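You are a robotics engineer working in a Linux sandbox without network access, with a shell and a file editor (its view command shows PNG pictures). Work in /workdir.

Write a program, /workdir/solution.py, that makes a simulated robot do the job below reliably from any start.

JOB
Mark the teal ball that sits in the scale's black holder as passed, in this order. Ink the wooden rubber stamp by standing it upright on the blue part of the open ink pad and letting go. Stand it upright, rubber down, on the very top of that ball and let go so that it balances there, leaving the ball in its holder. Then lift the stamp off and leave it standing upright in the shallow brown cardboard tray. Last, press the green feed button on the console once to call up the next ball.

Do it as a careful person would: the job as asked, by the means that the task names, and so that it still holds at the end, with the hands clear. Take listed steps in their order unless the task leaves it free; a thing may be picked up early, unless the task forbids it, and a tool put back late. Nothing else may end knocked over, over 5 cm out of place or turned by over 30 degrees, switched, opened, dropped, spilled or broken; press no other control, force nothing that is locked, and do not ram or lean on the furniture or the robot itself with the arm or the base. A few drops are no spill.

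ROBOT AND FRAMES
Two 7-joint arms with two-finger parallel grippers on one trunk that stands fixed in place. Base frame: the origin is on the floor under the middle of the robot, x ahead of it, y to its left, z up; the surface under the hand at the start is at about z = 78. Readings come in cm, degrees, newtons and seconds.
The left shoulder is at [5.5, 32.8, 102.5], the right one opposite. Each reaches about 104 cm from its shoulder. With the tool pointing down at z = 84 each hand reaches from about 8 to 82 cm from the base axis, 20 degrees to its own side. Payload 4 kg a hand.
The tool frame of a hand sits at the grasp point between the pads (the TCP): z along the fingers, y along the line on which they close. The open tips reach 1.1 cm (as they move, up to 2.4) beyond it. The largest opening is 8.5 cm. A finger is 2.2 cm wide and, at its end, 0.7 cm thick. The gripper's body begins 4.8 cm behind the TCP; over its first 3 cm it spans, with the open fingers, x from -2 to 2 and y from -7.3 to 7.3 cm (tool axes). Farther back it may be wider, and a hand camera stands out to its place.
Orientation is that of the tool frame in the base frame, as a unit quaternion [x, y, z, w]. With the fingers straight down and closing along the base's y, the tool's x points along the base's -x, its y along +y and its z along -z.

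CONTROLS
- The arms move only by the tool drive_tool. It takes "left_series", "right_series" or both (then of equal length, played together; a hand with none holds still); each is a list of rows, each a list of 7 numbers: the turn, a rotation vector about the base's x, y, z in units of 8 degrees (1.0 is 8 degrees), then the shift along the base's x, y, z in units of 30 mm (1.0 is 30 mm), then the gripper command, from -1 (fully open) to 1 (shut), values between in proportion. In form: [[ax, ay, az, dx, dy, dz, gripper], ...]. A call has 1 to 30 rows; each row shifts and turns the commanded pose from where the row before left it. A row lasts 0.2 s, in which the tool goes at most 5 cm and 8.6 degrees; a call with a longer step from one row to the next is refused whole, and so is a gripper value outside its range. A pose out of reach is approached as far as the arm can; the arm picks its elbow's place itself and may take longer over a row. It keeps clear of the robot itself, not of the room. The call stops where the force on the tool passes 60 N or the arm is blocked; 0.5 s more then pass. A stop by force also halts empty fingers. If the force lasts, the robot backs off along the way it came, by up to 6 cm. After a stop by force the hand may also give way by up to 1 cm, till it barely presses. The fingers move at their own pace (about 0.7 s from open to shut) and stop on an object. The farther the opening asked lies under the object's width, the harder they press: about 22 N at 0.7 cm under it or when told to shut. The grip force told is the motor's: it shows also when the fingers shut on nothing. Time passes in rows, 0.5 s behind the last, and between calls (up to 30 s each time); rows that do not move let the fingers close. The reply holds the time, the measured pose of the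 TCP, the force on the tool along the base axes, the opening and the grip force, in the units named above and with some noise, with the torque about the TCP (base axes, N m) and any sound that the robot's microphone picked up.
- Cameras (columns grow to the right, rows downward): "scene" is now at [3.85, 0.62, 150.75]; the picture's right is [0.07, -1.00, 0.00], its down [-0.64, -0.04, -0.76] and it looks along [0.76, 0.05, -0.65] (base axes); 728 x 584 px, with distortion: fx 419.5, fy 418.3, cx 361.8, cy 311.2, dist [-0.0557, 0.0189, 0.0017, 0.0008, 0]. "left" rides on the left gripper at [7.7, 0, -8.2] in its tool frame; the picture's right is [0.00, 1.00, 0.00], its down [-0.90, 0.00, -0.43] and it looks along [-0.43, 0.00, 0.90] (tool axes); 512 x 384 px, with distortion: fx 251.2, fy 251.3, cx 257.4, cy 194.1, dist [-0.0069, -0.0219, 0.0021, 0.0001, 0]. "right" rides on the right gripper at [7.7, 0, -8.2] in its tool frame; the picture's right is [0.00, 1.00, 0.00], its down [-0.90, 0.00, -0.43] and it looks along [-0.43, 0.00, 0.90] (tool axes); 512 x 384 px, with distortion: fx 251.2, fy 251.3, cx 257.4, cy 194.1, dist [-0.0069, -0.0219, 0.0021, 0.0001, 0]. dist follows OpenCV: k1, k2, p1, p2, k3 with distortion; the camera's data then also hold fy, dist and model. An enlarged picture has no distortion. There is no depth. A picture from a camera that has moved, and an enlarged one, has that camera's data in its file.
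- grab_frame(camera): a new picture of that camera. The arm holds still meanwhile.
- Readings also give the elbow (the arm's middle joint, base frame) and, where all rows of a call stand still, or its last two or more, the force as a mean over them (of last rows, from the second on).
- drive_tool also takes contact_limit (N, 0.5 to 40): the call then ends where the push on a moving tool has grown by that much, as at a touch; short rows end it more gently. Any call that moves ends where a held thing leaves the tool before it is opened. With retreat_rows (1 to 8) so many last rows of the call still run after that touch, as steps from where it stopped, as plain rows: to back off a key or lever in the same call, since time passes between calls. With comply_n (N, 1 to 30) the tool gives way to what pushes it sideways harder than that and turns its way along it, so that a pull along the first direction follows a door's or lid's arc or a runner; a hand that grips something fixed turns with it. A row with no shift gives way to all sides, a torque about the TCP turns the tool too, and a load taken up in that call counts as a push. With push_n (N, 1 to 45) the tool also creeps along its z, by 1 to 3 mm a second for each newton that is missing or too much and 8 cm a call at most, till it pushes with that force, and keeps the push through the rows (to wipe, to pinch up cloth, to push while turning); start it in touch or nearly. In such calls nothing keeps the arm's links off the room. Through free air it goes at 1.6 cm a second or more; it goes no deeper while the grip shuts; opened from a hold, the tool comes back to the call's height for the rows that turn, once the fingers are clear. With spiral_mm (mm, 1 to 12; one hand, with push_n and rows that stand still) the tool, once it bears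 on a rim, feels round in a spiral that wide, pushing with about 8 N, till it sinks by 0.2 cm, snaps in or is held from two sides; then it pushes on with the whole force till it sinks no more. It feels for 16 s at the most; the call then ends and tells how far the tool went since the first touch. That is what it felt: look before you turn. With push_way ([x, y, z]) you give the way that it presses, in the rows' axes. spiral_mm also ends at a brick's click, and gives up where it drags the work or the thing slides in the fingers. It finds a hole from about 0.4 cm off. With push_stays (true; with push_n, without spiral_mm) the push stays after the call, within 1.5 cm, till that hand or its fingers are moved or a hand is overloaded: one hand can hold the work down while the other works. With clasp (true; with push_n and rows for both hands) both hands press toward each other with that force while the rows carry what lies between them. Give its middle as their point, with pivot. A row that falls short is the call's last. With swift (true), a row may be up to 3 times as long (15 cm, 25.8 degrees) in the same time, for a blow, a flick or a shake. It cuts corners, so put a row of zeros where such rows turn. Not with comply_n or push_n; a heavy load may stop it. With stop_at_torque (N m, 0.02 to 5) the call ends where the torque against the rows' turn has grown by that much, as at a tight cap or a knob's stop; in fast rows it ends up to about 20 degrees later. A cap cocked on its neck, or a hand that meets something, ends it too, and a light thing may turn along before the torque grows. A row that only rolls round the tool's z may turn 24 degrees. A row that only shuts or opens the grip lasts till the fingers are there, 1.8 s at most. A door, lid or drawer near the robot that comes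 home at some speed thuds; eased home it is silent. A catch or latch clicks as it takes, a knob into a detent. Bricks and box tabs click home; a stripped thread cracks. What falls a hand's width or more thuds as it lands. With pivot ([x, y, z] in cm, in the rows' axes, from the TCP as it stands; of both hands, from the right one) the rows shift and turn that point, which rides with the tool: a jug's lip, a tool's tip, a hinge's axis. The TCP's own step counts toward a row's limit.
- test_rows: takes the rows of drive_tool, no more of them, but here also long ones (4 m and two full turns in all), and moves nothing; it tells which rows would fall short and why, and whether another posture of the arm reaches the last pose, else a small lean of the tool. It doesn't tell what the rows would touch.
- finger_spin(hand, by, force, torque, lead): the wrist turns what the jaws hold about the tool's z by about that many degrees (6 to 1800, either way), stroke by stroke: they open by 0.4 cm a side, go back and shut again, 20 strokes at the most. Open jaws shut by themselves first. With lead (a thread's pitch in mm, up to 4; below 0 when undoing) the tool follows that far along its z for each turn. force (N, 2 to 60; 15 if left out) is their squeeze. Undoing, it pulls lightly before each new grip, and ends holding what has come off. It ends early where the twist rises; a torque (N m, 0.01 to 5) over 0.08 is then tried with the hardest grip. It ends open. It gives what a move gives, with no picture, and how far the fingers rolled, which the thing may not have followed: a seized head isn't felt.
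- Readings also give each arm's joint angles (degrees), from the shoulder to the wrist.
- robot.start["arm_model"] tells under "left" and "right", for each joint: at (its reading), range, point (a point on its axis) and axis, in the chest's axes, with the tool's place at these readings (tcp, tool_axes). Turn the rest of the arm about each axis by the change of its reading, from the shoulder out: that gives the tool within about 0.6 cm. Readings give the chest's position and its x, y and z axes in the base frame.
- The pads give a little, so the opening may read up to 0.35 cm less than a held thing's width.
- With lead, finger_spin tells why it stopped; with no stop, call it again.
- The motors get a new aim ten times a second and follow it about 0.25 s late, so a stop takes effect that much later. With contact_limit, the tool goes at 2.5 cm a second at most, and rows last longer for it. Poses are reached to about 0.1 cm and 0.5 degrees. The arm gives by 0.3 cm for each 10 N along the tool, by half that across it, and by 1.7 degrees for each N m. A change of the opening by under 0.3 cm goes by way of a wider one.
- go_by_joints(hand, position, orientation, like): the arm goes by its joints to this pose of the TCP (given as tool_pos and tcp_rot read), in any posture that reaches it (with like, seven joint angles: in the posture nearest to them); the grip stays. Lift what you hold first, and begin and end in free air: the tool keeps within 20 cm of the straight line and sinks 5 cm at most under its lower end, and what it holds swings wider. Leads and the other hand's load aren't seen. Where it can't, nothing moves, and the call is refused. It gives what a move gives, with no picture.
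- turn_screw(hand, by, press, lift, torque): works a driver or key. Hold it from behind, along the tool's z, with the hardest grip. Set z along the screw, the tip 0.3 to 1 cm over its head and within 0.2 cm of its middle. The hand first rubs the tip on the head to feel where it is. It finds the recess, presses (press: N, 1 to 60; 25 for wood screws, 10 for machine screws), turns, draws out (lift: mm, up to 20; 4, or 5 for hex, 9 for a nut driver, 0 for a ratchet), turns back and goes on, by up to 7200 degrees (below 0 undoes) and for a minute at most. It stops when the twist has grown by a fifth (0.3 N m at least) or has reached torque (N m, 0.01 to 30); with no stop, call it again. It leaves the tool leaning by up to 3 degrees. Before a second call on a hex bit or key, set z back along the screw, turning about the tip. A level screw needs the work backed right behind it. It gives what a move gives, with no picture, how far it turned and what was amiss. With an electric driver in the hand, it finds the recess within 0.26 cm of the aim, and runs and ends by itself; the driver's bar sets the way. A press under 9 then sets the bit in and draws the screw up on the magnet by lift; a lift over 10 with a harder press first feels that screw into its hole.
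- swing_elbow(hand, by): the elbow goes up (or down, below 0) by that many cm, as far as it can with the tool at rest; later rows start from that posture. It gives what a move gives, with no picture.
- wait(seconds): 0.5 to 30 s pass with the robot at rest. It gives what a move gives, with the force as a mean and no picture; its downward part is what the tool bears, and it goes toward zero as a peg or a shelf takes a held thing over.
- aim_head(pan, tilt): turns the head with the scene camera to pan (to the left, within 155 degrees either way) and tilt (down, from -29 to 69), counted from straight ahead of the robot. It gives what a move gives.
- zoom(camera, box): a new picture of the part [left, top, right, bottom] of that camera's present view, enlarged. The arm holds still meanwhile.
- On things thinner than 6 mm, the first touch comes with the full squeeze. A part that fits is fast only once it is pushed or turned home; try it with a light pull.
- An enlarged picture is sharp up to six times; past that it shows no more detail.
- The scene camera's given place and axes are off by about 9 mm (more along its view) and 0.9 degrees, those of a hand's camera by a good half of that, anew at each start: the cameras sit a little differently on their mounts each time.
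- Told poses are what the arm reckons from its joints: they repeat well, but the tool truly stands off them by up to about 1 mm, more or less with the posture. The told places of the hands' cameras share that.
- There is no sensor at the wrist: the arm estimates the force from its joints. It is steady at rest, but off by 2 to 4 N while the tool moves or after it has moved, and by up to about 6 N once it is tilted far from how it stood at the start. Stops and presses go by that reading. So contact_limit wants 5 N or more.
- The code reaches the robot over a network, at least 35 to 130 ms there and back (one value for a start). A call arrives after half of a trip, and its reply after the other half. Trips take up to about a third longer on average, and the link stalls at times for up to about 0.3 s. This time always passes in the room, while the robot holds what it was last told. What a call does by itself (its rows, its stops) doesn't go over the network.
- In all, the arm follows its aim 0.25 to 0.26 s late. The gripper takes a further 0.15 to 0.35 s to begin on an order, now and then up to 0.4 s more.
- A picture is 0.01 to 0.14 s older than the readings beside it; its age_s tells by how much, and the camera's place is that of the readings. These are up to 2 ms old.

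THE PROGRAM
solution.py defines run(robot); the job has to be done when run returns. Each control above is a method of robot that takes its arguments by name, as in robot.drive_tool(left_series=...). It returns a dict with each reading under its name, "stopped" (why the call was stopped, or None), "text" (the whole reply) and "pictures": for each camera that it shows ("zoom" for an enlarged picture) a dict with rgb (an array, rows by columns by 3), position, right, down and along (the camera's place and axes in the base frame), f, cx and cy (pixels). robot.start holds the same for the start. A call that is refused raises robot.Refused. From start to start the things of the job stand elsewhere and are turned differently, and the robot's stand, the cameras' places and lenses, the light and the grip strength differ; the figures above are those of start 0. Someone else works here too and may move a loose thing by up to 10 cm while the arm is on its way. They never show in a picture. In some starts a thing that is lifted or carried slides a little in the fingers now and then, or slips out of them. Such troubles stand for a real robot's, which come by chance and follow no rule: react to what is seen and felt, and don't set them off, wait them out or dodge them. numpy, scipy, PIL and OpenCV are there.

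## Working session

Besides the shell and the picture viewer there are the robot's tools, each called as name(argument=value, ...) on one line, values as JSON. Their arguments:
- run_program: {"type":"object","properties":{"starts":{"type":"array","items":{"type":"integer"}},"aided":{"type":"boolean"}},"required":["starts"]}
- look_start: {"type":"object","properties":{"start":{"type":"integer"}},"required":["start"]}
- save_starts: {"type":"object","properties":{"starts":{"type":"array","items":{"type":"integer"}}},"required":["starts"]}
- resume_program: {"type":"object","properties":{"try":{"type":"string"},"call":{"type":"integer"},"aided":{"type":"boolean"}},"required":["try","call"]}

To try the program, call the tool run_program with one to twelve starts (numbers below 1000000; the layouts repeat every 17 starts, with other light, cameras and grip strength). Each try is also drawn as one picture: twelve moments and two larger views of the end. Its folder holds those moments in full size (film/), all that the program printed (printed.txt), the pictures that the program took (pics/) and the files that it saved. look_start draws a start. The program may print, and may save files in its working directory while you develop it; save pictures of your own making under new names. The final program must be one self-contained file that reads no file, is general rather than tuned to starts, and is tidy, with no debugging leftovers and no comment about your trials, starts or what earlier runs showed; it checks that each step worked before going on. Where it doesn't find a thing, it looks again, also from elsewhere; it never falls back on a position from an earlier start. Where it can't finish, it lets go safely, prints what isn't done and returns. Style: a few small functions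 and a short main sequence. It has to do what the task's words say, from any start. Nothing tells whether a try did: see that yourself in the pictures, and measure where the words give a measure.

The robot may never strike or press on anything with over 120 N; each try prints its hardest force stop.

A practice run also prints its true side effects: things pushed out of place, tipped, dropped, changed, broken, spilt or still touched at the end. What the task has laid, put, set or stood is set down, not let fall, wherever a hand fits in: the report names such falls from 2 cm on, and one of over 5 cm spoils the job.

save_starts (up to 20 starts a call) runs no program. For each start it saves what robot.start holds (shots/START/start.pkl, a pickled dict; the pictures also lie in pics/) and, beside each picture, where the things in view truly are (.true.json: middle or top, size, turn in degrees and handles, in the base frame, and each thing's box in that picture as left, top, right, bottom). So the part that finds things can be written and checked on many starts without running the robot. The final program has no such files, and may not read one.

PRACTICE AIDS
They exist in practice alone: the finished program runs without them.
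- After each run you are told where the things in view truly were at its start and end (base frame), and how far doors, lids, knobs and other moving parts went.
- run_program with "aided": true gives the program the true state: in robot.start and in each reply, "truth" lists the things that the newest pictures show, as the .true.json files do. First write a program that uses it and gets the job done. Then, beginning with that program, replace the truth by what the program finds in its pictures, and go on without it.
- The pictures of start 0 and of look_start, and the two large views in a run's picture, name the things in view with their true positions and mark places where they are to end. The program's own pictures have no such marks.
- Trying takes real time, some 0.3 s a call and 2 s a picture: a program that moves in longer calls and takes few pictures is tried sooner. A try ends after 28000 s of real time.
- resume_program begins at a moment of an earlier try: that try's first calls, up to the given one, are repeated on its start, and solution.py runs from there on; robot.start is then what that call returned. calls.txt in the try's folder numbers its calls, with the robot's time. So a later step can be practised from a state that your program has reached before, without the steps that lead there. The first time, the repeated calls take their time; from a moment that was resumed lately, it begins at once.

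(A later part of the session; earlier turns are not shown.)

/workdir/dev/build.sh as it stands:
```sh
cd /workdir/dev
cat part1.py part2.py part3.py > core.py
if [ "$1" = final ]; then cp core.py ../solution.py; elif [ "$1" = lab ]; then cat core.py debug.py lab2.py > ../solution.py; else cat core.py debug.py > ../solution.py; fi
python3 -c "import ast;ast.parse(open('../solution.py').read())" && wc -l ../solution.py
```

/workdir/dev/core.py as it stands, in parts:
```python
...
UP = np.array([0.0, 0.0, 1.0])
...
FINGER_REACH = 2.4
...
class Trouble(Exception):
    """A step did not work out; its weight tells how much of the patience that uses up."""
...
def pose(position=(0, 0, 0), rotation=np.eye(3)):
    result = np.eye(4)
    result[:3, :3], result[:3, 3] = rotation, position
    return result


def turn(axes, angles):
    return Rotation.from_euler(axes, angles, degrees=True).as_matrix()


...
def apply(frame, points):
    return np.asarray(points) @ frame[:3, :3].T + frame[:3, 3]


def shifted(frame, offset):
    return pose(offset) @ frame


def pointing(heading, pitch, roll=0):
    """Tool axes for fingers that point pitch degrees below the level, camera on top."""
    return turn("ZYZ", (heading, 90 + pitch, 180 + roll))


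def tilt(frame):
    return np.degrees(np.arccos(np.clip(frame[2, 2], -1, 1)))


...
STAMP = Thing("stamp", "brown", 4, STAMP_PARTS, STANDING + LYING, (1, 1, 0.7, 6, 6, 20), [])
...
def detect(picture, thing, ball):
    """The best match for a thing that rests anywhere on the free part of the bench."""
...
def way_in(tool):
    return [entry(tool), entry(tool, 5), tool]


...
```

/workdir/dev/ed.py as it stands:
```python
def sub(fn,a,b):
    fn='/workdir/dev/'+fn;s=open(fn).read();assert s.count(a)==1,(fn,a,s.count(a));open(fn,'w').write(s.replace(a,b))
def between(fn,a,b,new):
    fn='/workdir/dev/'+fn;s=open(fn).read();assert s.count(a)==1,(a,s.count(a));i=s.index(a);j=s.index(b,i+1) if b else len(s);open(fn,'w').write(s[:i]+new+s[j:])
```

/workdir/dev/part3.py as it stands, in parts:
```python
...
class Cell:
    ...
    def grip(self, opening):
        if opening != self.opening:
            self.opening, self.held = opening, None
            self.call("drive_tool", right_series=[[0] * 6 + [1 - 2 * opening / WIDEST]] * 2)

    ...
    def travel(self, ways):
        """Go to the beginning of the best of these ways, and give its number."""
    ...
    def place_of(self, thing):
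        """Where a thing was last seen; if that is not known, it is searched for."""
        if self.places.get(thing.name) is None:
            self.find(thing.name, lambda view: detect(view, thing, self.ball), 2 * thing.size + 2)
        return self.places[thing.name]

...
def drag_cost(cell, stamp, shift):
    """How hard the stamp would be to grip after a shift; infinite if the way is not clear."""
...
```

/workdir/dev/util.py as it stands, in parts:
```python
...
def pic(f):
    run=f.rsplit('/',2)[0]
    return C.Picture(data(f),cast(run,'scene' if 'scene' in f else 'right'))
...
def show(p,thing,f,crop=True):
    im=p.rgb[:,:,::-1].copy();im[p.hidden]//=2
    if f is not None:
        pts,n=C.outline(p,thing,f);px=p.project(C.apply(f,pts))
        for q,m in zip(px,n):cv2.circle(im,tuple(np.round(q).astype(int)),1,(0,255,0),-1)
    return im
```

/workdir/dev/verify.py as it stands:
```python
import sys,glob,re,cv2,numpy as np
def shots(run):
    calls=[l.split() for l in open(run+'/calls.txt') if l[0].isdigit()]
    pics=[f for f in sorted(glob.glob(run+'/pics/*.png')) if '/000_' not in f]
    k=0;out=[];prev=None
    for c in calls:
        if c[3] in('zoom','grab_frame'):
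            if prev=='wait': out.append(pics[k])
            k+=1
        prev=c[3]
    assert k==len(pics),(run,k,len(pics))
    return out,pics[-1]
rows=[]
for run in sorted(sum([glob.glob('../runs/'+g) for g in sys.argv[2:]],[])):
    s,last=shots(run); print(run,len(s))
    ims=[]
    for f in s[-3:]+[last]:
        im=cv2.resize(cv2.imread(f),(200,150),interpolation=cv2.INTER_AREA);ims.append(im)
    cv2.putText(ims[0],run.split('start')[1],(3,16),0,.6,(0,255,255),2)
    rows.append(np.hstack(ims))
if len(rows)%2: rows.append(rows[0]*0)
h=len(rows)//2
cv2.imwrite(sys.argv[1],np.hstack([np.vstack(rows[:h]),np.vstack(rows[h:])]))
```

View /workdir/runs/024_start20478/film.png

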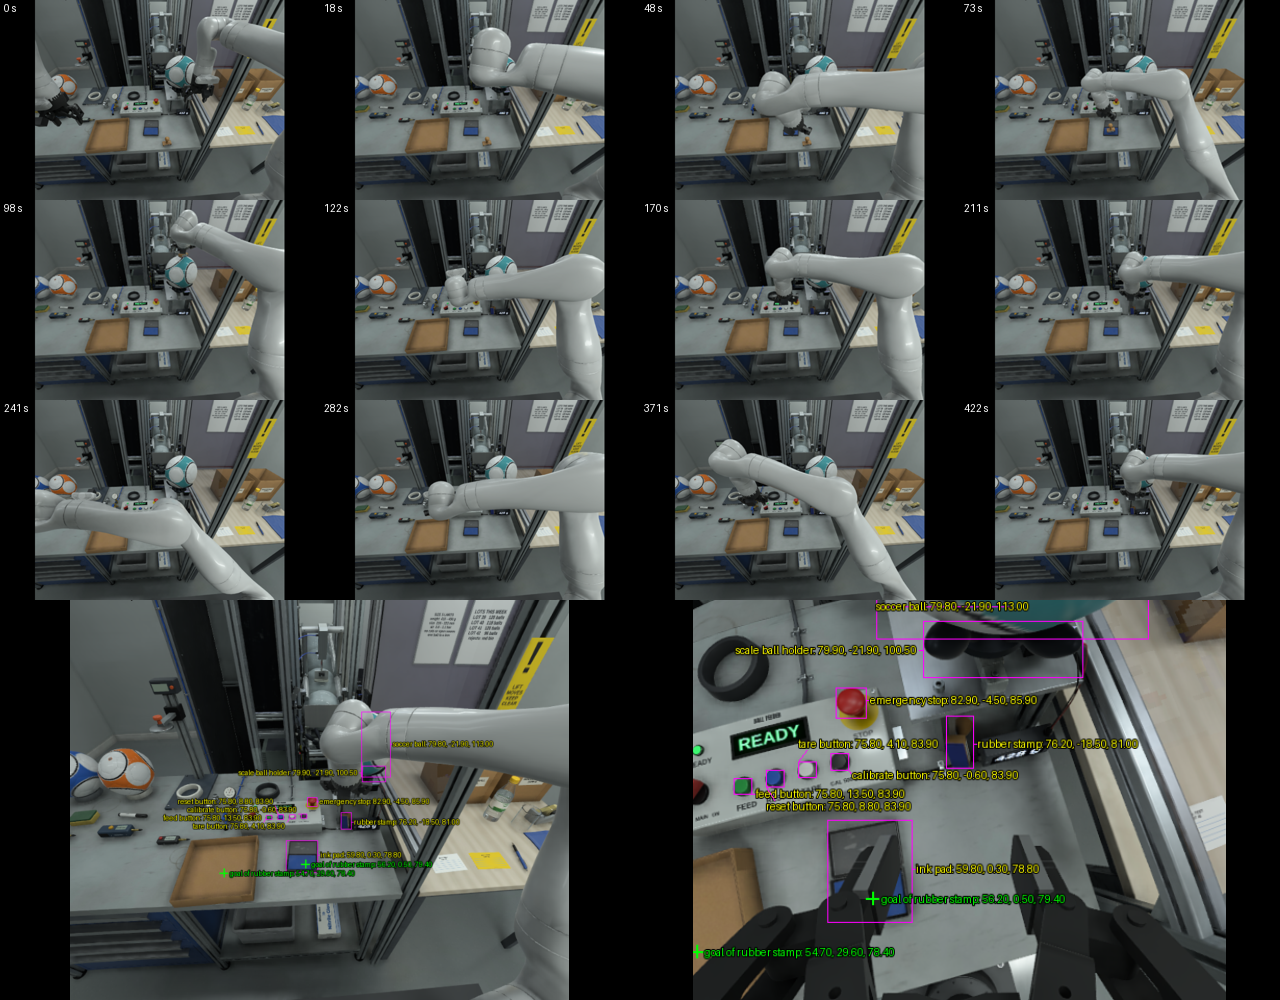

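View /workdir/dev/v024.png

```text
The path /workdir/dev/v024.png does not exist. Please provide a valid path.
```

```bash
cd /workdir/dev; sed -i 's/    for f in s\[-3:\]+\[last\]:/    for f in (s[-3:]+[last]*3)[:4]:/' verify.py; python3 verify.py v024.png '024_*' >/dev/null; python3 - <<'E'
import glob,cv2,numpy as np
run='../runs/024_start20478'
calls=[l.split() for l in open(run+'/calls.txt') if l[0].isdigit()]
pics=[f for f in sorted(glob.glob(run+'/pics/*.png')) if '/000_' not in f]
ids=[int(c[0]) for c in calls if c[3] in('zoom','grab_frame')]
ims=[]
for i,f in zip(ids,pics):
    if 79<=i<=132:
        im=cv2.resize(cv2.imread(f),(240,180),interpolation=cv2.INTER_AREA)
        cv2.putText(im,f"{i} {f.split('/')[-1][:-4]}",(3,14),0,.45,(0,255,255),1);ims.append(im)
print(len(ims))
while len(ims)%6: ims.append(ims[0]*0)
cv2.imwrite('f20478.png',np.vstack([np.hstack(ims[k:k+6]) for k in range(0,len(ims),6)]))
E
ls; ls ../runs/024_start20478; sed -n 1,6p ../runs/024_start20478/calls.txt
```

```text
32
a.png
aided1.py
b.png
build.sh
col.py
common.py
core.py
debug.py
ed.py
f20478.png
falls.py
kin.py
lab1.py
lab2.py
lab3.py
lg.sh
m0.png
m1.png
m2.png
meas.py
ml.png
mont.py
mr.png
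old
p12.py
part1.py
part2.py
part3.py
pr.sh
summ.py
t_52.py
t_aim.py
t_ball.py
t_box.py
t_box2.py
t_btn.py
t_cap.py
t_cast.py
t_chain.py
t_cov.py
t_cov2.py
t_det.py
t_det2.py
t_det2p.py
t_drag.py
t_fp.py
t_gate.py
t_gate2.py
t_held.py
t_held2.py
t_kin.py
t_like.py
t_mask.py
t_mk.py
t_model.py
t_pad.py
t_padhid.py
t_ref.py
t_route.py
t_scene.py
t_seek.py
t_show.py
t_showdet.py
t_teal.py
t_top.py
t_tri.py
t_trk.py
t_trk2.py
t_views.py
util.py
v023.png
v024.png
verify.py
calls.txt
film
film.png
pics
printed.txt
solution.py
1 1.4 s drive_tool
2 1.5 s grab_frame
3 5.3 s drive_tool
4 7.9 s go_by_joints
5 10.5 s go_by_joints
6 13.3 s go_by_joints
```

View /workdir/dev/f20478.png

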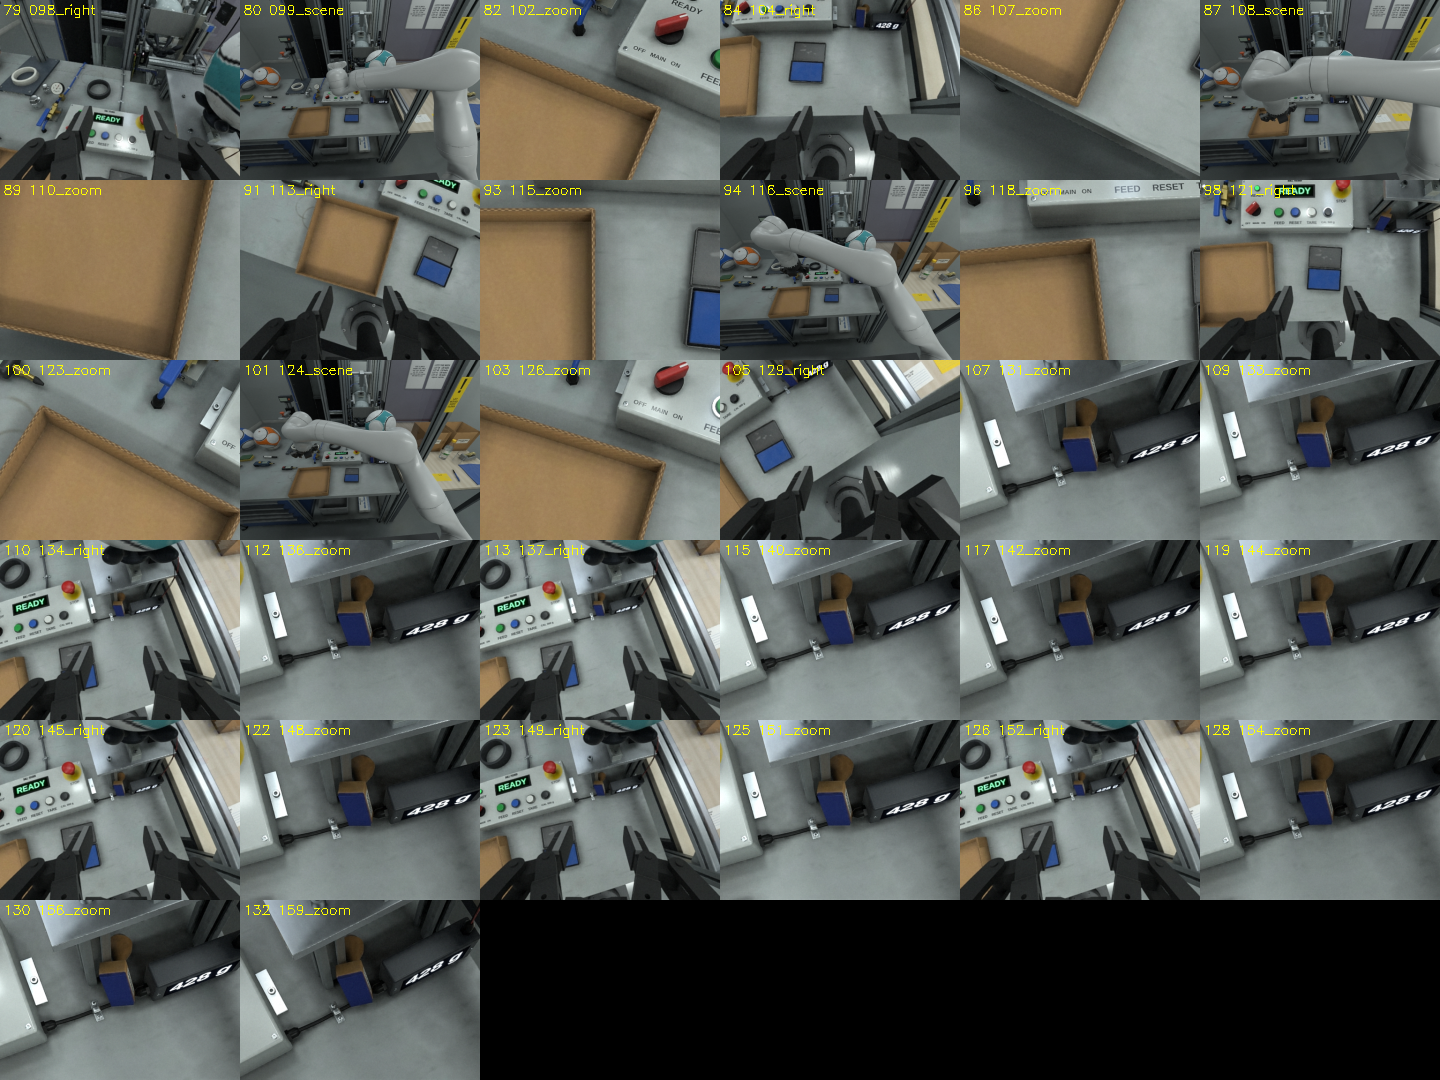

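View /workdir/dev/v024.png

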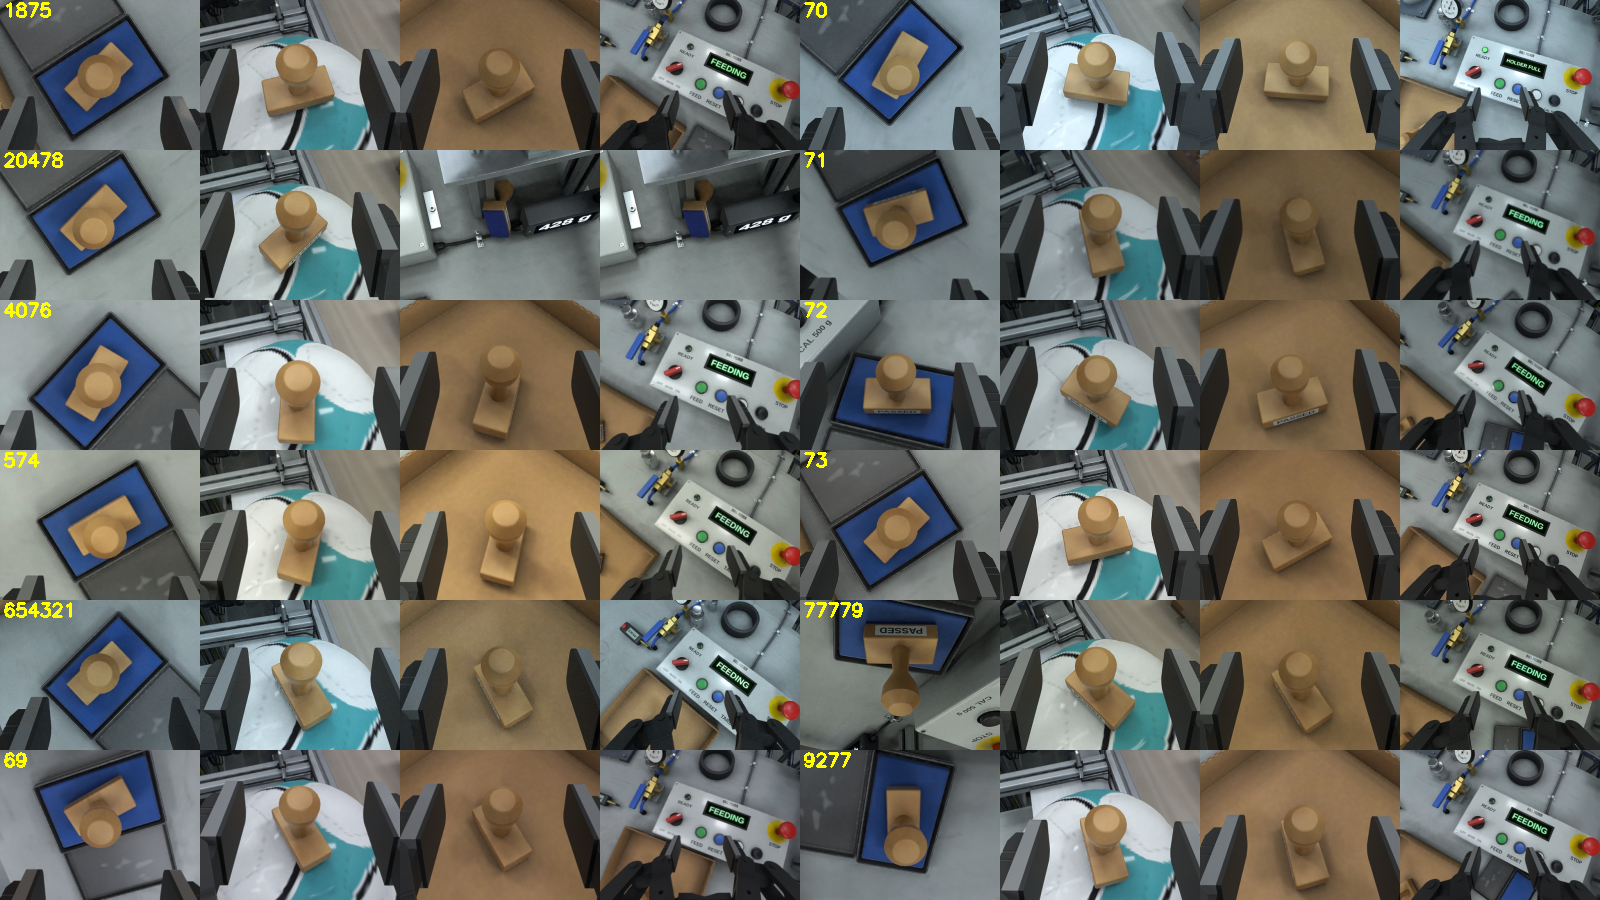

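```bash
cd /workdir/dev; tail -14 ../runs/024_start70/calls.txt; echo; tail -12 ../runs/024_start71/calls.txt; echo; cat t_52.py; echo; cat lab2.py | head -60; echo; cat debug.py | head -70
```

```text
97 159.9 s grab_frame
98 160.0 s grab_frame
99 162.8 s go_by_joints
100 165.5 s go_by_joints
101 165.6 s zoom
102 168.2 s go_by_joints
103 168.3 s grab_frame
104 170.2 s drive_tool
105 174.4 s drive_tool
106 180.2 s drive_tool
107 181.8 s drive_tool
108 183.2 s drive_tool
109 185.8 s drive_tool
110 185.9 s grab_frame

96 149.4 s go_by_joints
97 151.7 s go_by_joints
98 151.8 s zoom
99 153.8 s go_by_joints
100 153.8 s grab_frame
101 155.5 s drive_tool
102 159.7 s drive_tool
103 165.5 s drive_tool
104 166.4 s drive_tool
105 167.9 s drive_tool
106 169.7 s drive_tool
107 169.8 s grab_frame

from util import *
from core import *
run='../runs/022_start52'
calls=[l.split() for l in open(run+'/calls.txt') if l[0].isdigit()]
pics=[f for f in sorted(glob.glob(run+'/pics/*.png')) if '/000_' not in f]
P={int(c[0]):f for c,f in zip([c for c in calls if c[3] in('zoom','grab_frame')],pics)}
ball=np.array([69.8,-16.9,113])
def d(m): return '%.2f'%m.score,None if m.place is None else (m.place[:3,3],'knob',apply(m.place,6*UP),round(tilt(m.place)))
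ims=[]
for n in (122,125,156,160):
    p=pic(P[n]);m=detect(p,STAMP,ball);print(n,P[n][-14:],*d(m), 'cam',p.pose[:3,3]);ims.append(cv2.resize(show(p,STAMP,m.place,False),(400,300)))
    if n==125: cur=m.place
for n in (129,131,138,140,152,154):
    p=pic(P[n]);m=seek(p,STAMP,[cur],grid(2));print(n,*d(m),'cam',p.pose[:3,3]);ims.append(cv2.resize(show(p,STAMP,m.place,False),(400,300)))
    if m.score>.55: cur=m.place
ims+=[ims[0]*0]*2
cv2.imwrite('a.png',np.vstack([np.hstack(ims[i:i+4]) for i in range(0,12,4)]))



# ---- RECOVERY TEST (dev build only): the test itself lets the stamp topple at awkward places
PATIENCE = 25
_L = {"left": 4, "rng": None}
_pick = pick_up
def pick_up(cell, spots):
    if _L["rng"] is None: _L["rng"] = np.random.default_rng(int(abs(cell.ball.sum()) * 1e6) % 2**31)
    _pick(cell, spots); r = _L["rng"]
    if not _L["left"] or tilt(cell.tool @ cell.held) > 20 or cell.tool[2, 3] > 100: return
    for _ in range(300):
        p = np.array([r.uniform(-32, -9), r.uniform(-8, 55), 0]) + (*cell.ball[:2], BENCH)
        d = cell.planner.distances(p + 3.5 * UP)[[3, *range(8, 18)]]
        if d.min() < 2.5 or np.sort(cell.planner.distances(p + 3.99 * UP)[[3, *range(8, 18)]])[0] > 3.55 + 2 * (r.random() < 0.15): continue
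        a = r.uniform(0, 360)
        ss = [pose(p + 2.5 * UP, turn("ZYZ", (a + 30 * i, 38, 90 * k + 45 * j))) for i in range(12) for k in range(4) for j in (0, 1)]
        try: carry(cell, ss); break
        except OutOfReach: pass
    else: return
    _L["left"] -= 1
    print("TEST release at", (p - (*cell.ball[:2], 78)).round())
    cell.drive(shifted(cell.tool, -2 * UP), contact_limit=8)
    cell.way_out = entry(cell.tool); cell.grip(OPEN); cell.call("wait", seconds=1); cell.places["stamp"] = None
    raise Trouble("the stamp slipped (test)")



# ---- DEBUG HOOKS (dev build only)
np.set_printoptions(precision=2, suppress=True, linewidth=220)
import time as _time
_call, _seek, _like, _sight, _run = Cell.call, seek, likeness, Cell.sight_ball, run
_S = {"n": 0, "truth": {}, "scores": [], "cell": None}
def yaw(frame): return np.degrees(np.arctan2(frame[1, 0], frame[0, 0]))
def _dcall(self, control, **a):
    _S["n"] += 1; _S["cell"] = self
    try:
        return _call(self, control, **a)
    finally:
        r = self.reading; _S["tool"] = self.tool; _S["cast"] = self.casts["right"]
        for t in reversed(r.get("truth") or []): _S["truth"][t["name"]] = t
        if control not in ("grab_frame", "zoom"):
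            g = self.planner.gaps(self.joints) if self.ball is not None else np.zeros(1)
            ex = ("like", int(abs(self.joints - a["like"]).max())) if "like" in a else (a.get("contact_limit", ""),)
            print(_S["n"], control[:5], r["time"], self.tool[:3, 3], self.joints.round().astype(int), "gap %.1f@%d" % (g.min(), g.argmin()), "F", r["right_wrist_force"], "w", r["right_width"], *ex, r["stopped"] or "", r.get("heard", ""))
Cell.call = _dcall
def _err(name, f):
    key = {"stamp": "rubber stamp", "ink pad": "ink pad", "tray": "box lid"}[name]
    t = _S["truth"].get(key)
    if f is None or t is None: return ""
    if name == "stamp": return "err %s yaw %.0f/%s tilt %s" % (apply(f, 3.7 * UP) - t["centre"], yaw(f), t.get("yaw"), t.get("tilt"))
    return "err %s yaw %.0f/%s" % (f[:2, 3] - t["top"][:2], yaw(f), t.get("yaw"))
def seek(picture, thing, guesses, shifts, axes=np.eye(3), in_view=0.2):
    t0 = _time.process_time()
    m = _seek(picture, thing, guesses, shifts, axes, in_view)
    s, l = m; f = l if s > 0.55 else None; least = 0
    kind = "held" if thing is HELD_STAMP else "detect" if in_view > 0.8 else "track"
    if kind == "held" and len(guesses) > 1: kind = "swing"
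    if len(guesses) == len(LEANING) and shifts.max() == 2: kind = "lean"
    print("   ", _S["n"], kind, thing.name, "%.2f" % s, "" if l is None else "at %s d %s tilt %.1f" % (l[:3, 3], (l - guesses[len(guesses) // 2])[:3, 3] if in_view < 0.8 else "", tilt(l)), _err(thing.name, l), "cpu %.1f" % (_time.process_time() - t0))
    if kind == "swing": return m
    import pickle, zlib
    c = _S["cell"]
    open("trk_%03d_%s.pkz" % (_S["n"], kind), "wb").write(zlib.compress(pickle.dumps(dict(rgb=picture.rgb, lens=picture.lens, pose=picture.pose, hidden=picture.hidden, masks=picture.masks, cast=_S.get("cast"), guesses=guesses, shifts=shifts, axes=axes, in_view=in_view, least=least, kind=kind, thing=thing.name, truth=dict(_S["truth"]), tool=_S.get("tool"), found=f, ball=c.ball)), 1))
    im = picture.rgb[:, :, ::-1].copy(); im[picture.hidden] //= 2
    if l is not None:
        for q in picture.project(apply(l, outline(picture, thing, l)[0])):
            cv2.circle(im, tuple(np.clip(np.round(q), -999, 9999).astype(int).tolist()), 1, (0, 255, 0) if f is not None else (0, 0, 255), -1)
    cv2.putText(im, "%s %s %.2f" % (kind, thing.name, s), (5, 36), 0, 0.5, (0, 255, 255))
    cv2.imwrite("dbg_%03d%s.jpg" % (_S["n"], "L" * (kind == "lean")), im)
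    return m
def _dsight(self, reach):
    ok = _sight(self, reach); t = _S["truth"].get("soccer ball")
    c = self.correction
    print("   ", _S["n"], "ball", ok, self.ball, "" if t is None else self.ball - t["centre"], "corr", c[:3, 3], Rotation.from_matrix(c[:3, :3]).as_rotvec(degrees=True),
          "res", np.array([norm(apply(a @ c, b) - self.ball) for a, b in self.sightings]))
    return ok
Cell.sight_ball = _dsight
_button = detect_button
def detect_button(picture):
    m = _button(picture); f = m.place; t = _S["truth"].get("feed button")
    print("   ", _S["n"], "button", None if f is None else f[:3, 3], "" if f is None or t is None else f[:3, 3] - t["handles"][0])
    return m
_choose = choose_grip
def choose_grip(cell, spots):
    t0 = _time.process_time(); ch = _choose(cell, spots)
    if ch is None: print("   ", _S["n"], "no grip"); return None
    tool, opening, posture = ch; z = tool[:3, 2]
    print("   ", _S["n"], "grip heading %.0f pitch %.0f" % (np.degrees(np.arctan2(z[1], z[0])), -np.degrees(np.arcsin(z[2]))), "x_z %.2f" % tool[2, 0], "in stamp", (inv(cell.places["stamp"]) @ tool)[:3, 3], opening, "cpu %.1f" % (_time.process_time() - t0))
    return tool, opening, posture
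def _named(f):
    def g(cell, *a, **k):
        print("  >>", _S["n"], f.__name__); return f(cell, *a, **k)
    g.__name__ = f.__name__
    return g
for _n in "get_ready calibrate ink_stamp mark_ball stow_stamp press_feed free_hand pick_up carry set_down drag_clear".split():
```

```bash
cd /workdir/dev; python3 - <<'E'
import glob,cv2,numpy as np
ims=[]
for s in (70,71):
    run=f'../runs/024_start{s}'
    pics=sorted(glob.glob(run+'/pics/*right.png'))[-2:]
    film=sorted(glob.glob(run+'/film/*'))
    print(pics,film[-4:])
    row=[cv2.resize(cv2.imread(f),(400,300),interpolation=cv2.INTER_AREA) for f in pics+[f for f in film if f.endswith('png') or f.endswith('jpg')][-2:]]
    ims.append(np.hstack(row))
cv2.imwrite('a.png',np.vstack(ims))
E
```

```text
['../runs/024_start70/pics/126_right.png', '../runs/024_start70/pics/135_right.png'] ['../runs/024_start70/film/08_121s.png', '../runs/024_start70/film/09_144s.png', '../runs/024_start70/film/10_160s.png', '../runs/024_start70/film/11_186s.png']
['../runs/024_start71/pics/121_right.png', '../runs/024_start71/pics/130_right.png'] ['../runs/024_start71/film/08_108s.png', '../runs/024_start71/film/09_132s.png', '../runs/024_start71/film/10_147s.png', '../runs/024_start71/film/11_170s.png']
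```

View /workdir/dev/a.png

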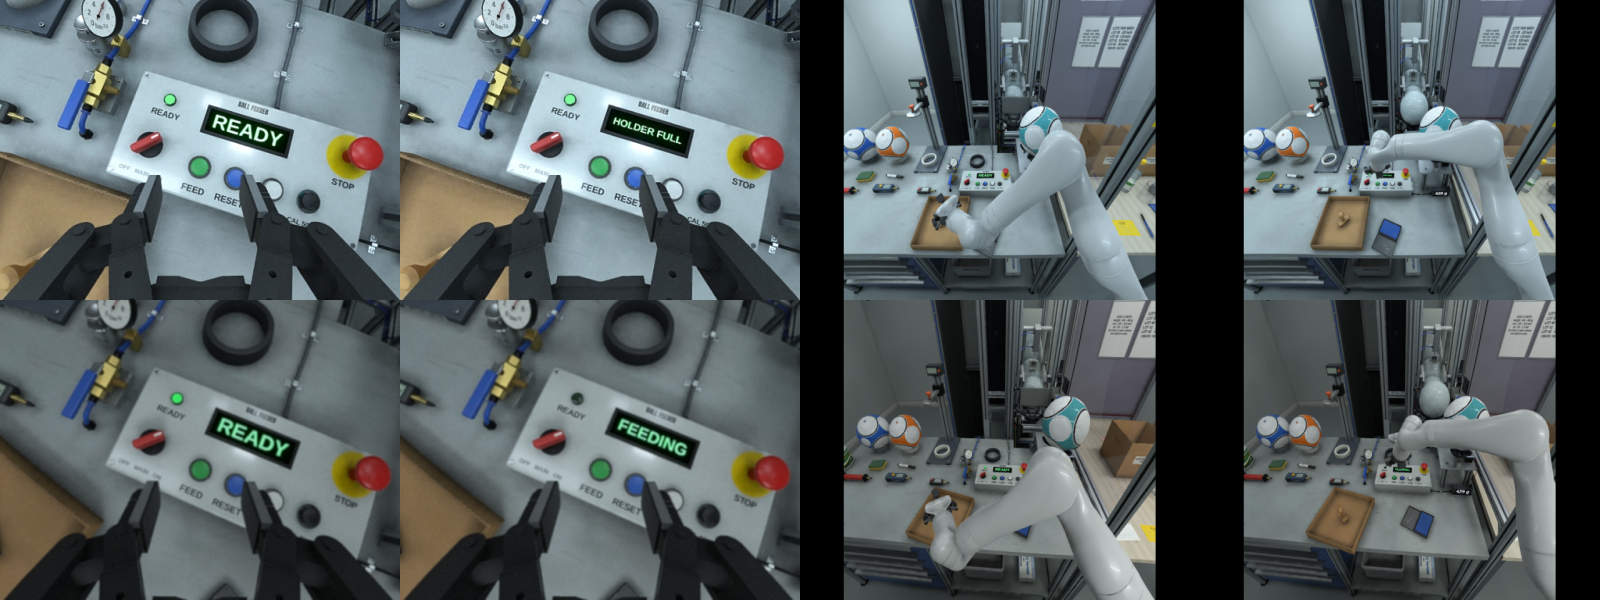

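```bash
cd /workdir/dev; sed -n 70,200p debug.py; cat lg.sh; cat util.py; cat falls.py; cat lab3.py | head -40
```

```text
for _n in "get_ready calibrate ink_stamp mark_ball stow_stamp press_feed free_hand pick_up carry set_down drag_clear".split():
    globals()[_n] = _named(globals()[_n])
def run(robot):
    import io, sys
    for cam in ("scene", "right"):
        if cam not in robot.start.setdefault("pictures", {}): robot.start["pictures"][cam] = robot.grab_frame(camera=cam)["pictures"][cam]
    t = _time.process_time(); out = sys.stdout; sys.stdout = buf = io.StringIO()
    try:
        _run(robot)
    finally:
        sys.stdout = out; open("log.txt", "w").write(buf.getvalue())
        print("\n".join(l[:150] for l in buf.getvalue().splitlines() if l and not l[0].isdigit() and l[0] != " "))
        print("cpu %.0f" % (_time.process_time() - t))
# usage: lg.sh run from to
awk -v a=$2 -v b=$3 '{n=($1==">>")?$2:$1; if (n+0==n) cur=n+0; if (cur>=a && cur<=b) print}' runs/$1/log.txt | sed -e 's/  */ /g; s/\[ /[/g; s/stopped in row.*/STOP/' | cut -c1-${4:-150}
import sys,json,glob,pickle,zlib,cv2,numpy as np
sys.path.insert(0,'/workdir/dev')
import core as C
np.set_printoptions(precision=2,suppress=True,linewidth=200)
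def yaw(frame): return np.degrees(np.arctan2(frame[1, 0], frame[0, 0]))
def data(f):
    d=json.load(open(f[:-4]+'.json'));d['rgb']=cv2.imread(f)[:,:,::-1].copy();return d
def cast(run,cam):
    return np.median(C.chroma(data(f'{run}/pics/000_{cam}.png')['rgb']),axis=(0,1))
def pic(f):
    run=f.rsplit('/',2)[0]
    return C.Picture(data(f),cast(run,'scene' if 'scene' in f else 'right'))
def truth(s):
    T={}
    for t in json.load(open(f'/workdir/shots/{s%17}/pics/000_scene.true.json'))['things']:T.setdefault(t['name'],t)
    return T
def topdown(p,ball,z=78,xr=(-50,15),yr=(-22,78),k=10):
    X,Y=np.meshgrid(np.arange(xr[1],xr[0],-1/k),np.arange(yr[1],yr[0],-1/k),indexing='ij')
    uv=p.project(np.dstack([X+ball[0],Y+ball[1],0*X+z])).astype(np.float32)
    im=cv2.remap(p.rgb[:,:,::-1],uv[...,0],uv[...,1],cv2.INTER_LINEAR)
    for x in range(xr[0],xr[1]+1):
        if x%10==0: r=int((xr[1]-x)*k);im[min(r,len(im)-1),::4]=(0,255,255);cv2.putText(im,str(x),(0,r-2),0,.45,(0,255,255))
    for y in range(yr[0],yr[1]+1):
        if y%10==0: c=int((yr[1]-y)*k);im[::4,min(c,im.shape[1]-1)]=(0,255,255);cv2.putText(im,str(y),(c+2,12),0,.45,(0,255,255))
    return im
def trk(f): return pickle.loads(zlib.decompress(open(f,'rb').read()))
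def trkpic(d):
    L=d['lens'];P=d['pose']
    p=C.Picture(dict(rgb=d['rgb'],f=L[0,0],fy=L[1,1],cx=L[0,2],cy=L[1,2],position=P[:3,3],right=P[:3,0],down=P[:3,1],along=P[:3,2]),d['cast'])
    p.hidden|=d['hidden'];return p
THING={'stamp':C.STAMP,'ink pad':C.PAD,'tray':C.TRAY};KEY={'stamp':'rubber stamp','ink pad':'ink pad','tray':'box lid'}
def err(name,f,T):
    t=T.get(KEY[name])
    if f is None or t is None:return np.full(5,np.nan)
    if name=='stamp':return np.r_[C.apply(f,3.7*C.UP)-t['centre'],(yaw(f)-t['yaw']+90)%180-90,C.tilt(f)-t['tilt']]
    m=360 if name=='ink pad' else 90
    return np.r_[f[:2,3]-t['top'][:2],0,(yaw(f)-t['yaw']+m/2)%m-m/2,0]
def show(p,thing,f,crop=True):
    im=p.rgb[:,:,::-1].copy();im[p.hidden]//=2
    if f is not None:
        pts,n=C.outline(p,thing,f);px=p.project(C.apply(f,pts))
        for q,m in zip(px,n):cv2.circle(im,tuple(np.round(q).astype(int)),1,(0,255,0),-1)
    return im
import re,glob,sys,numpy as np
from util import *
for f in sorted(sum([glob.glob(f'/workdir/runs/{a}/log.txt') for a in sys.argv[1:]],[])):
    run=f[:-8];L=[]
    for l in open(f):
        m=re.match(r'(\d+) (\w+) ([\d.]+) \[([^\]]+)\].* w ([\d.]+)',l)
        if m:L.append((int(m[1]),np.array(m[4].split(),float)))
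        if 'slipped' in l:
            n=L[-1][0];g=[x for x in sorted(glob.glob(run+'/trk_*')) if int(x.split('_')[-2])>n]
            for x in g[:8]:
                d=trk(x)
                if d['found'] is not None and d['thing']=='stamp':break
            t=d['truth']['rubber stamp'];b=np.r_[d['ball'][:2],78]
            print(run[14:],n,'from',(L[-2][1]-b).round(),'to',(L[-1][1]-b).round(),'-> lands',(t['centre']-b).round(1),'tilt',t['tilt'])


# ---- MOVED-THING TEST (dev build only): the test falsifies the belief right after a thing was found
_M = {"done": {}, "rng": None}
_find = Cell.find
def _lfind(self, name, detector, radius):
    place = _find(self, name, detector, radius)
    if _M["rng"] is None: _M["rng"] = np.random.default_rng(int(abs(self.ball.sum()) * 1e6) % 2**31)
    r = _M["rng"]
    if name == "feed button" or _M["done"].get(name, 0) >= 1: return place
    _M["done"][name] = _M["done"].get(name, 0) + 1
    for _ in range(200):
        d = turn("z", r.uniform(0, 360))[0] * r.uniform(2, 10); a = r.uniform(-35, 35) * (r.random() < 0.6)
        new = shifted(place @ pose(rotation=turn("z", a)), d)
        rel = new[:3, 3] - self.ball
        if rel[0] < -35 or rel[0] > (-21 if name == "tray" else -14) or rel[1] < -7: continue
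        if all(norm((new - p)[:2, 3]) > (19 if "tray" in (n, name) else 10) for n, p in self.places.items() if n != name and p is not None): break
    print("TEST", name, "believed off by", d.round(1), round(a))
    self.places[name] = new
    return new
Cell.find = _lfind
```

```bash
cd /workdir/dev; cp part3.py old/part3_023.py; python3 - <<'E'
from ed import *
between('part3.py','def drag_clear(cell):','    cell.way_out = cell.tool\n    cell.grip(1.5)','''def reach_top(cell, stamp, shift):
    """Go above the stamp's knob, or else its block; gives the tool's pose for touching it."""
    block = apply(stamp, STAMP.parts[-1])
    ridge = block[block[:, 2] > block[:, 2].max() - 0.6].mean(axis=0)
    for top in (apply(stamp, 6.3 * UP) + 1.3 * UP, ridge):
        tools = [pose(top, pointing(heading, pitch)) @ pose((0.8, 0, -FINGER_REACH))
                 for heading in range(0, 360, 15) for pitch in (25, 40, 55, 70, 85)]
        ways = [way_in(tool) + way_in(shifted(tool, shift))[::-1] for tool in tools]
        with suppress(OutOfReach):
            return tools[cell.travel(ways)]
    raise Trouble("the stamp lies where the fingers cannot touch it", weight=3)


def drag_clear(cell):
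    """Rest the fingertips on the stamp and draw it to where it can be gripped."""
    stamp, cell.places[STAMP.name] = cell.place_of(STAMP), None
    shifts = turn("z", cell.planner.random.uniform(0, 360, (80, 1)))[:, 0]
    shifts *= cell.planner.random.uniform(4, 11, (80, 1))
    shift = min(shifts, key=lambda shift: drag_cost(cell, stamp, shift))
    if drag_cost(cell, stamp, shift) == np.inf:
        raise Trouble("the stamp lies where the hand cannot take it", weight=4)
    tool = reach_top(cell, stamp, shift)
''')
E
cat > t_20478.py <<'E'
from util import *
from core import *
import pickle
run='../runs/024_start20478'
calls=[l.split() for l in open(run+'/calls.txt') if l[0].isdigit()]
pics=[f for f in sorted(glob.glob(run+'/pics/*.png')) if '/000_' not in f]
P={int(c[0]):f for c,f in zip([c for c in calls if c[3] in('zoom','grab_frame')],pics)}
ball=np.array([79.8,-21.9,113])
def d(m): return '%.2f'%m.score,None if m.place is None else (apply(m.place,3.7*UP),'knob',apply(m.place,6*UP),round(tilt(m.place)))
ims=[]
for n in (80,84,98,105,107,109,110,112,122,132):
    p=pic(P[n]);m=detect(p,STAMP,ball);print(n,P[n][-14:],*d(m), 'cam',p.pose[:3,3])
    if n in (107,112,122,132): ims.append(cv2.resize(show(p,STAMP,m.place,False),(400,300)))
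cv2.imwrite('a.png',np.hstack(ims))
E
sh build.sh; python3 t_20478.py
```

```text
1238 ../solution.py
80 /099_scene.png 0.66 (array([68.08, 22.67, 81.22]), 'knob', array([69.36, 21.24, 79.95]), 123) cam [  3.72  -0.62 150.52]
84 /104_right.png 0.53 (array([44.02, 19.31, 82.46]), 'knob', array([44.03, 19.22, 84.76]), 2) cam [ 43.63  -9.82 115.83]
98 /121_right.png 0.54 (array([44.43, 37.04, 80.83]), 'knob', array([44.2 , 39.16, 79.94]), 113) cam [ 59.29   2.08 117.53]
105 /129_right.png 0.76 (array([49.04, 21.4 , 80.93]), 'knob', array([48.78, 23.6 , 80.31]), 106) cam [ 46.42 -18.5  117.55]
107 s/131_zoom.png 0.69 (array([ 77.13, -18.4 ,  79.87]), 'knob', array([ 79.13, -19.34,  79.22]), 106) cam [ 62.27 -12.76 117.85]
109 s/133_zoom.png 0.81 (array([ 77.28, -18.37,  79.52]), 'knob', array([ 79.27, -19.34,  78.88]), 106) cam [ 61.02 -13.82 118.48]
110 /134_right.png 0.70 (array([ 76.86, -18.29,  80.34]), 'knob', array([ 78.88, -19.19,  79.71]), 106) cam [ 61.06 -13.8  118.44]
112 s/136_zoom.png 0.75 (array([ 77.26, -18.31,  79.36]), 'knob', array([ 79.25, -19.33,  78.81]), 104) cam [ 60.82 -13.48 118.96]
122 s/148_zoom.png 0.80 (array([ 76.98, -18.31,  80.04]), 'knob', array([ 78.99, -19.27,  79.45]), 105) cam [ 60.82 -13.73 119.01]
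132 s/159_zoom.png 0.62 (array([ 76.79, -18.33,  80.58]), 'knob', array([ 78.81, -19.23,  79.96]), 106) cam [ 61.9  -10.93 118.87]
```

View /workdir/dev/a.png

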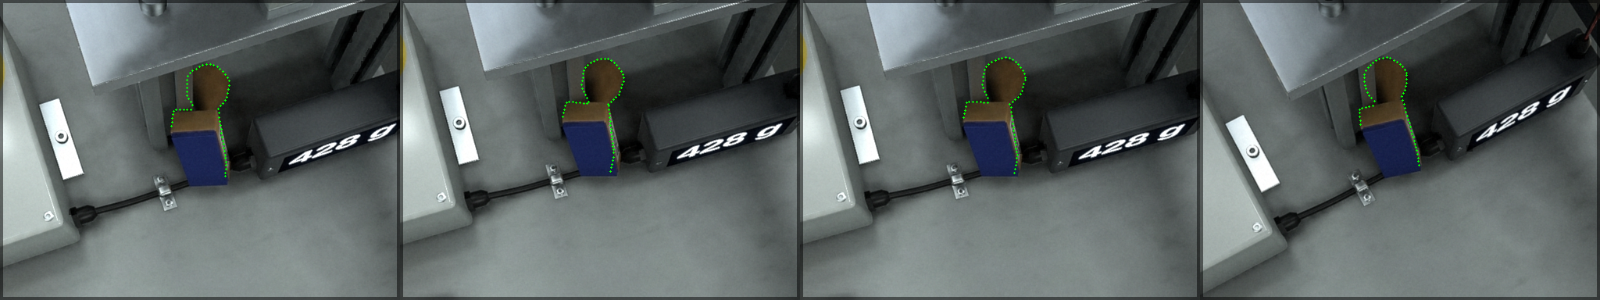

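resume_program(try="024_start20478", call=78, aided=true)

```text
start 20478: the program ran to its end; ended at 999 s after 395 calls; force stops 0; side effects: stamp tipped; stamp on the floor; picture: runs/025_start20478/film.png
truly, at the start (base frame, cm): rubber stamp middle [45.7, -9.8, 81.7], turned -82.0 degrees; ink pad top [56.2, 0.5, 79.4], turned -94.0 degrees; soccer ball middle [79.8, -21.9, 113.0], turned -90.0 degrees; box lid top [54.7, 29.6, 78.4], turned -87.0 degrees; feed button middle [75.8, 13.5, 83.9], slid to -0.0 (shut 0.0, open 0.4); scale ball holder middle [79.9, -21.9, 100.5], slid to 0.06 (shut -0.1, open 0.4); box lid middle [54.7, 29.6, 80.0], turned -87.0 degrees; ink pad middle [59.8, 0.3, 78.8], turned -94.0 degrees
truly, at the end (base frame, cm): rubber stamp middle [31.6, -6.3, 1.5], turned 135.0 degrees; ink pad top [56.1, 0.5, 79.4], turned -93.0 degrees; soccer ball middle [79.8, -21.9, 113.0], turned -90.0 degrees; box lid top [54.7, 29.6, 78.4], turned -87.0 degrees; feed button middle [75.8, 13.5, 83.9], slid to -0.0 (shut 0.0, open 0.4); box lid middle [54.7, 29.6, 80.0], turned -87.0 degrees; ink pad middle [59.7, 0.3, 78.8], turned -93.0 degrees; main switch middle [76.6, 20.5, 84.5], turned to 90.0 degrees (shut 0.0, open 90.0); reset button middle [75.8, 8.8, 83.9], slid to -0.0 (shut 0.0, open 0.4); tare button middle [75.8, 4.1, 83.9], slid to -0.0 (shut 0.0, open 0.4); calibrate button middle [75.8, -0.6, 83.9], slid to -0.0 (shut 0.0, open 0.4); air valve lever middle [79.1, 32.0, 84.0], turned to 90.0 degrees (shut 0.0, open 90.0)
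truly, parts that move: feed button slides from 0 (shut) to 4 (open) mm: -0 at the start, -0 to -0 on the way, -0 at the end; scale ball holder slides from -1 (shut) to 4 (open) mm: 0.6 at the start, 0.6 to 0.7 on the way, 0.6 at the end; calibrate button slides from 0 (shut) to 4 (open) mm: -0 at the start, -0 to -0 on the way, -0 at the end; emergency stop slides from 0 (shut) to 8 (open) mm: 0 at the start, 0 to 0 on the way, 0 at the end; tare button slides from 0 (shut) to 4 (open) mm: -0 at the start, -0 to -0 on the way, -0 at the end; reset button slides from 0 (shut) to 4 (open) mm: -0 at the start, -0 to -0 on the way, -0 at the end; main switch turns from 0 (shut) to 90 (open) degrees: 90 at the start, 90 to 90 on the way, 90 at the end; air valve lever turns from 0 (shut) to 90 (open) degrees: 90 at the start, 90 to 90 on the way, 90 at the end
ink_stamp: the fingers did not get round the stamp
ink_stamp: the fingers did not get round the stamp
ink_stamp: the fingers did not get round the stamp
ink_stamp: the arm cannot get there
ink_stamp: the stamp slipped out of the fingers
ink_stamp: the arm cannot get there
ink_stamp: the arm cannot get there
mark_ball: the stamp slipped out of the fingers
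ink_stamp: the stamp is not to be seen
Not done: ink stamp
Not done: mark ball
Not done: stow stamp
Not done: press feed
cpu 186
```

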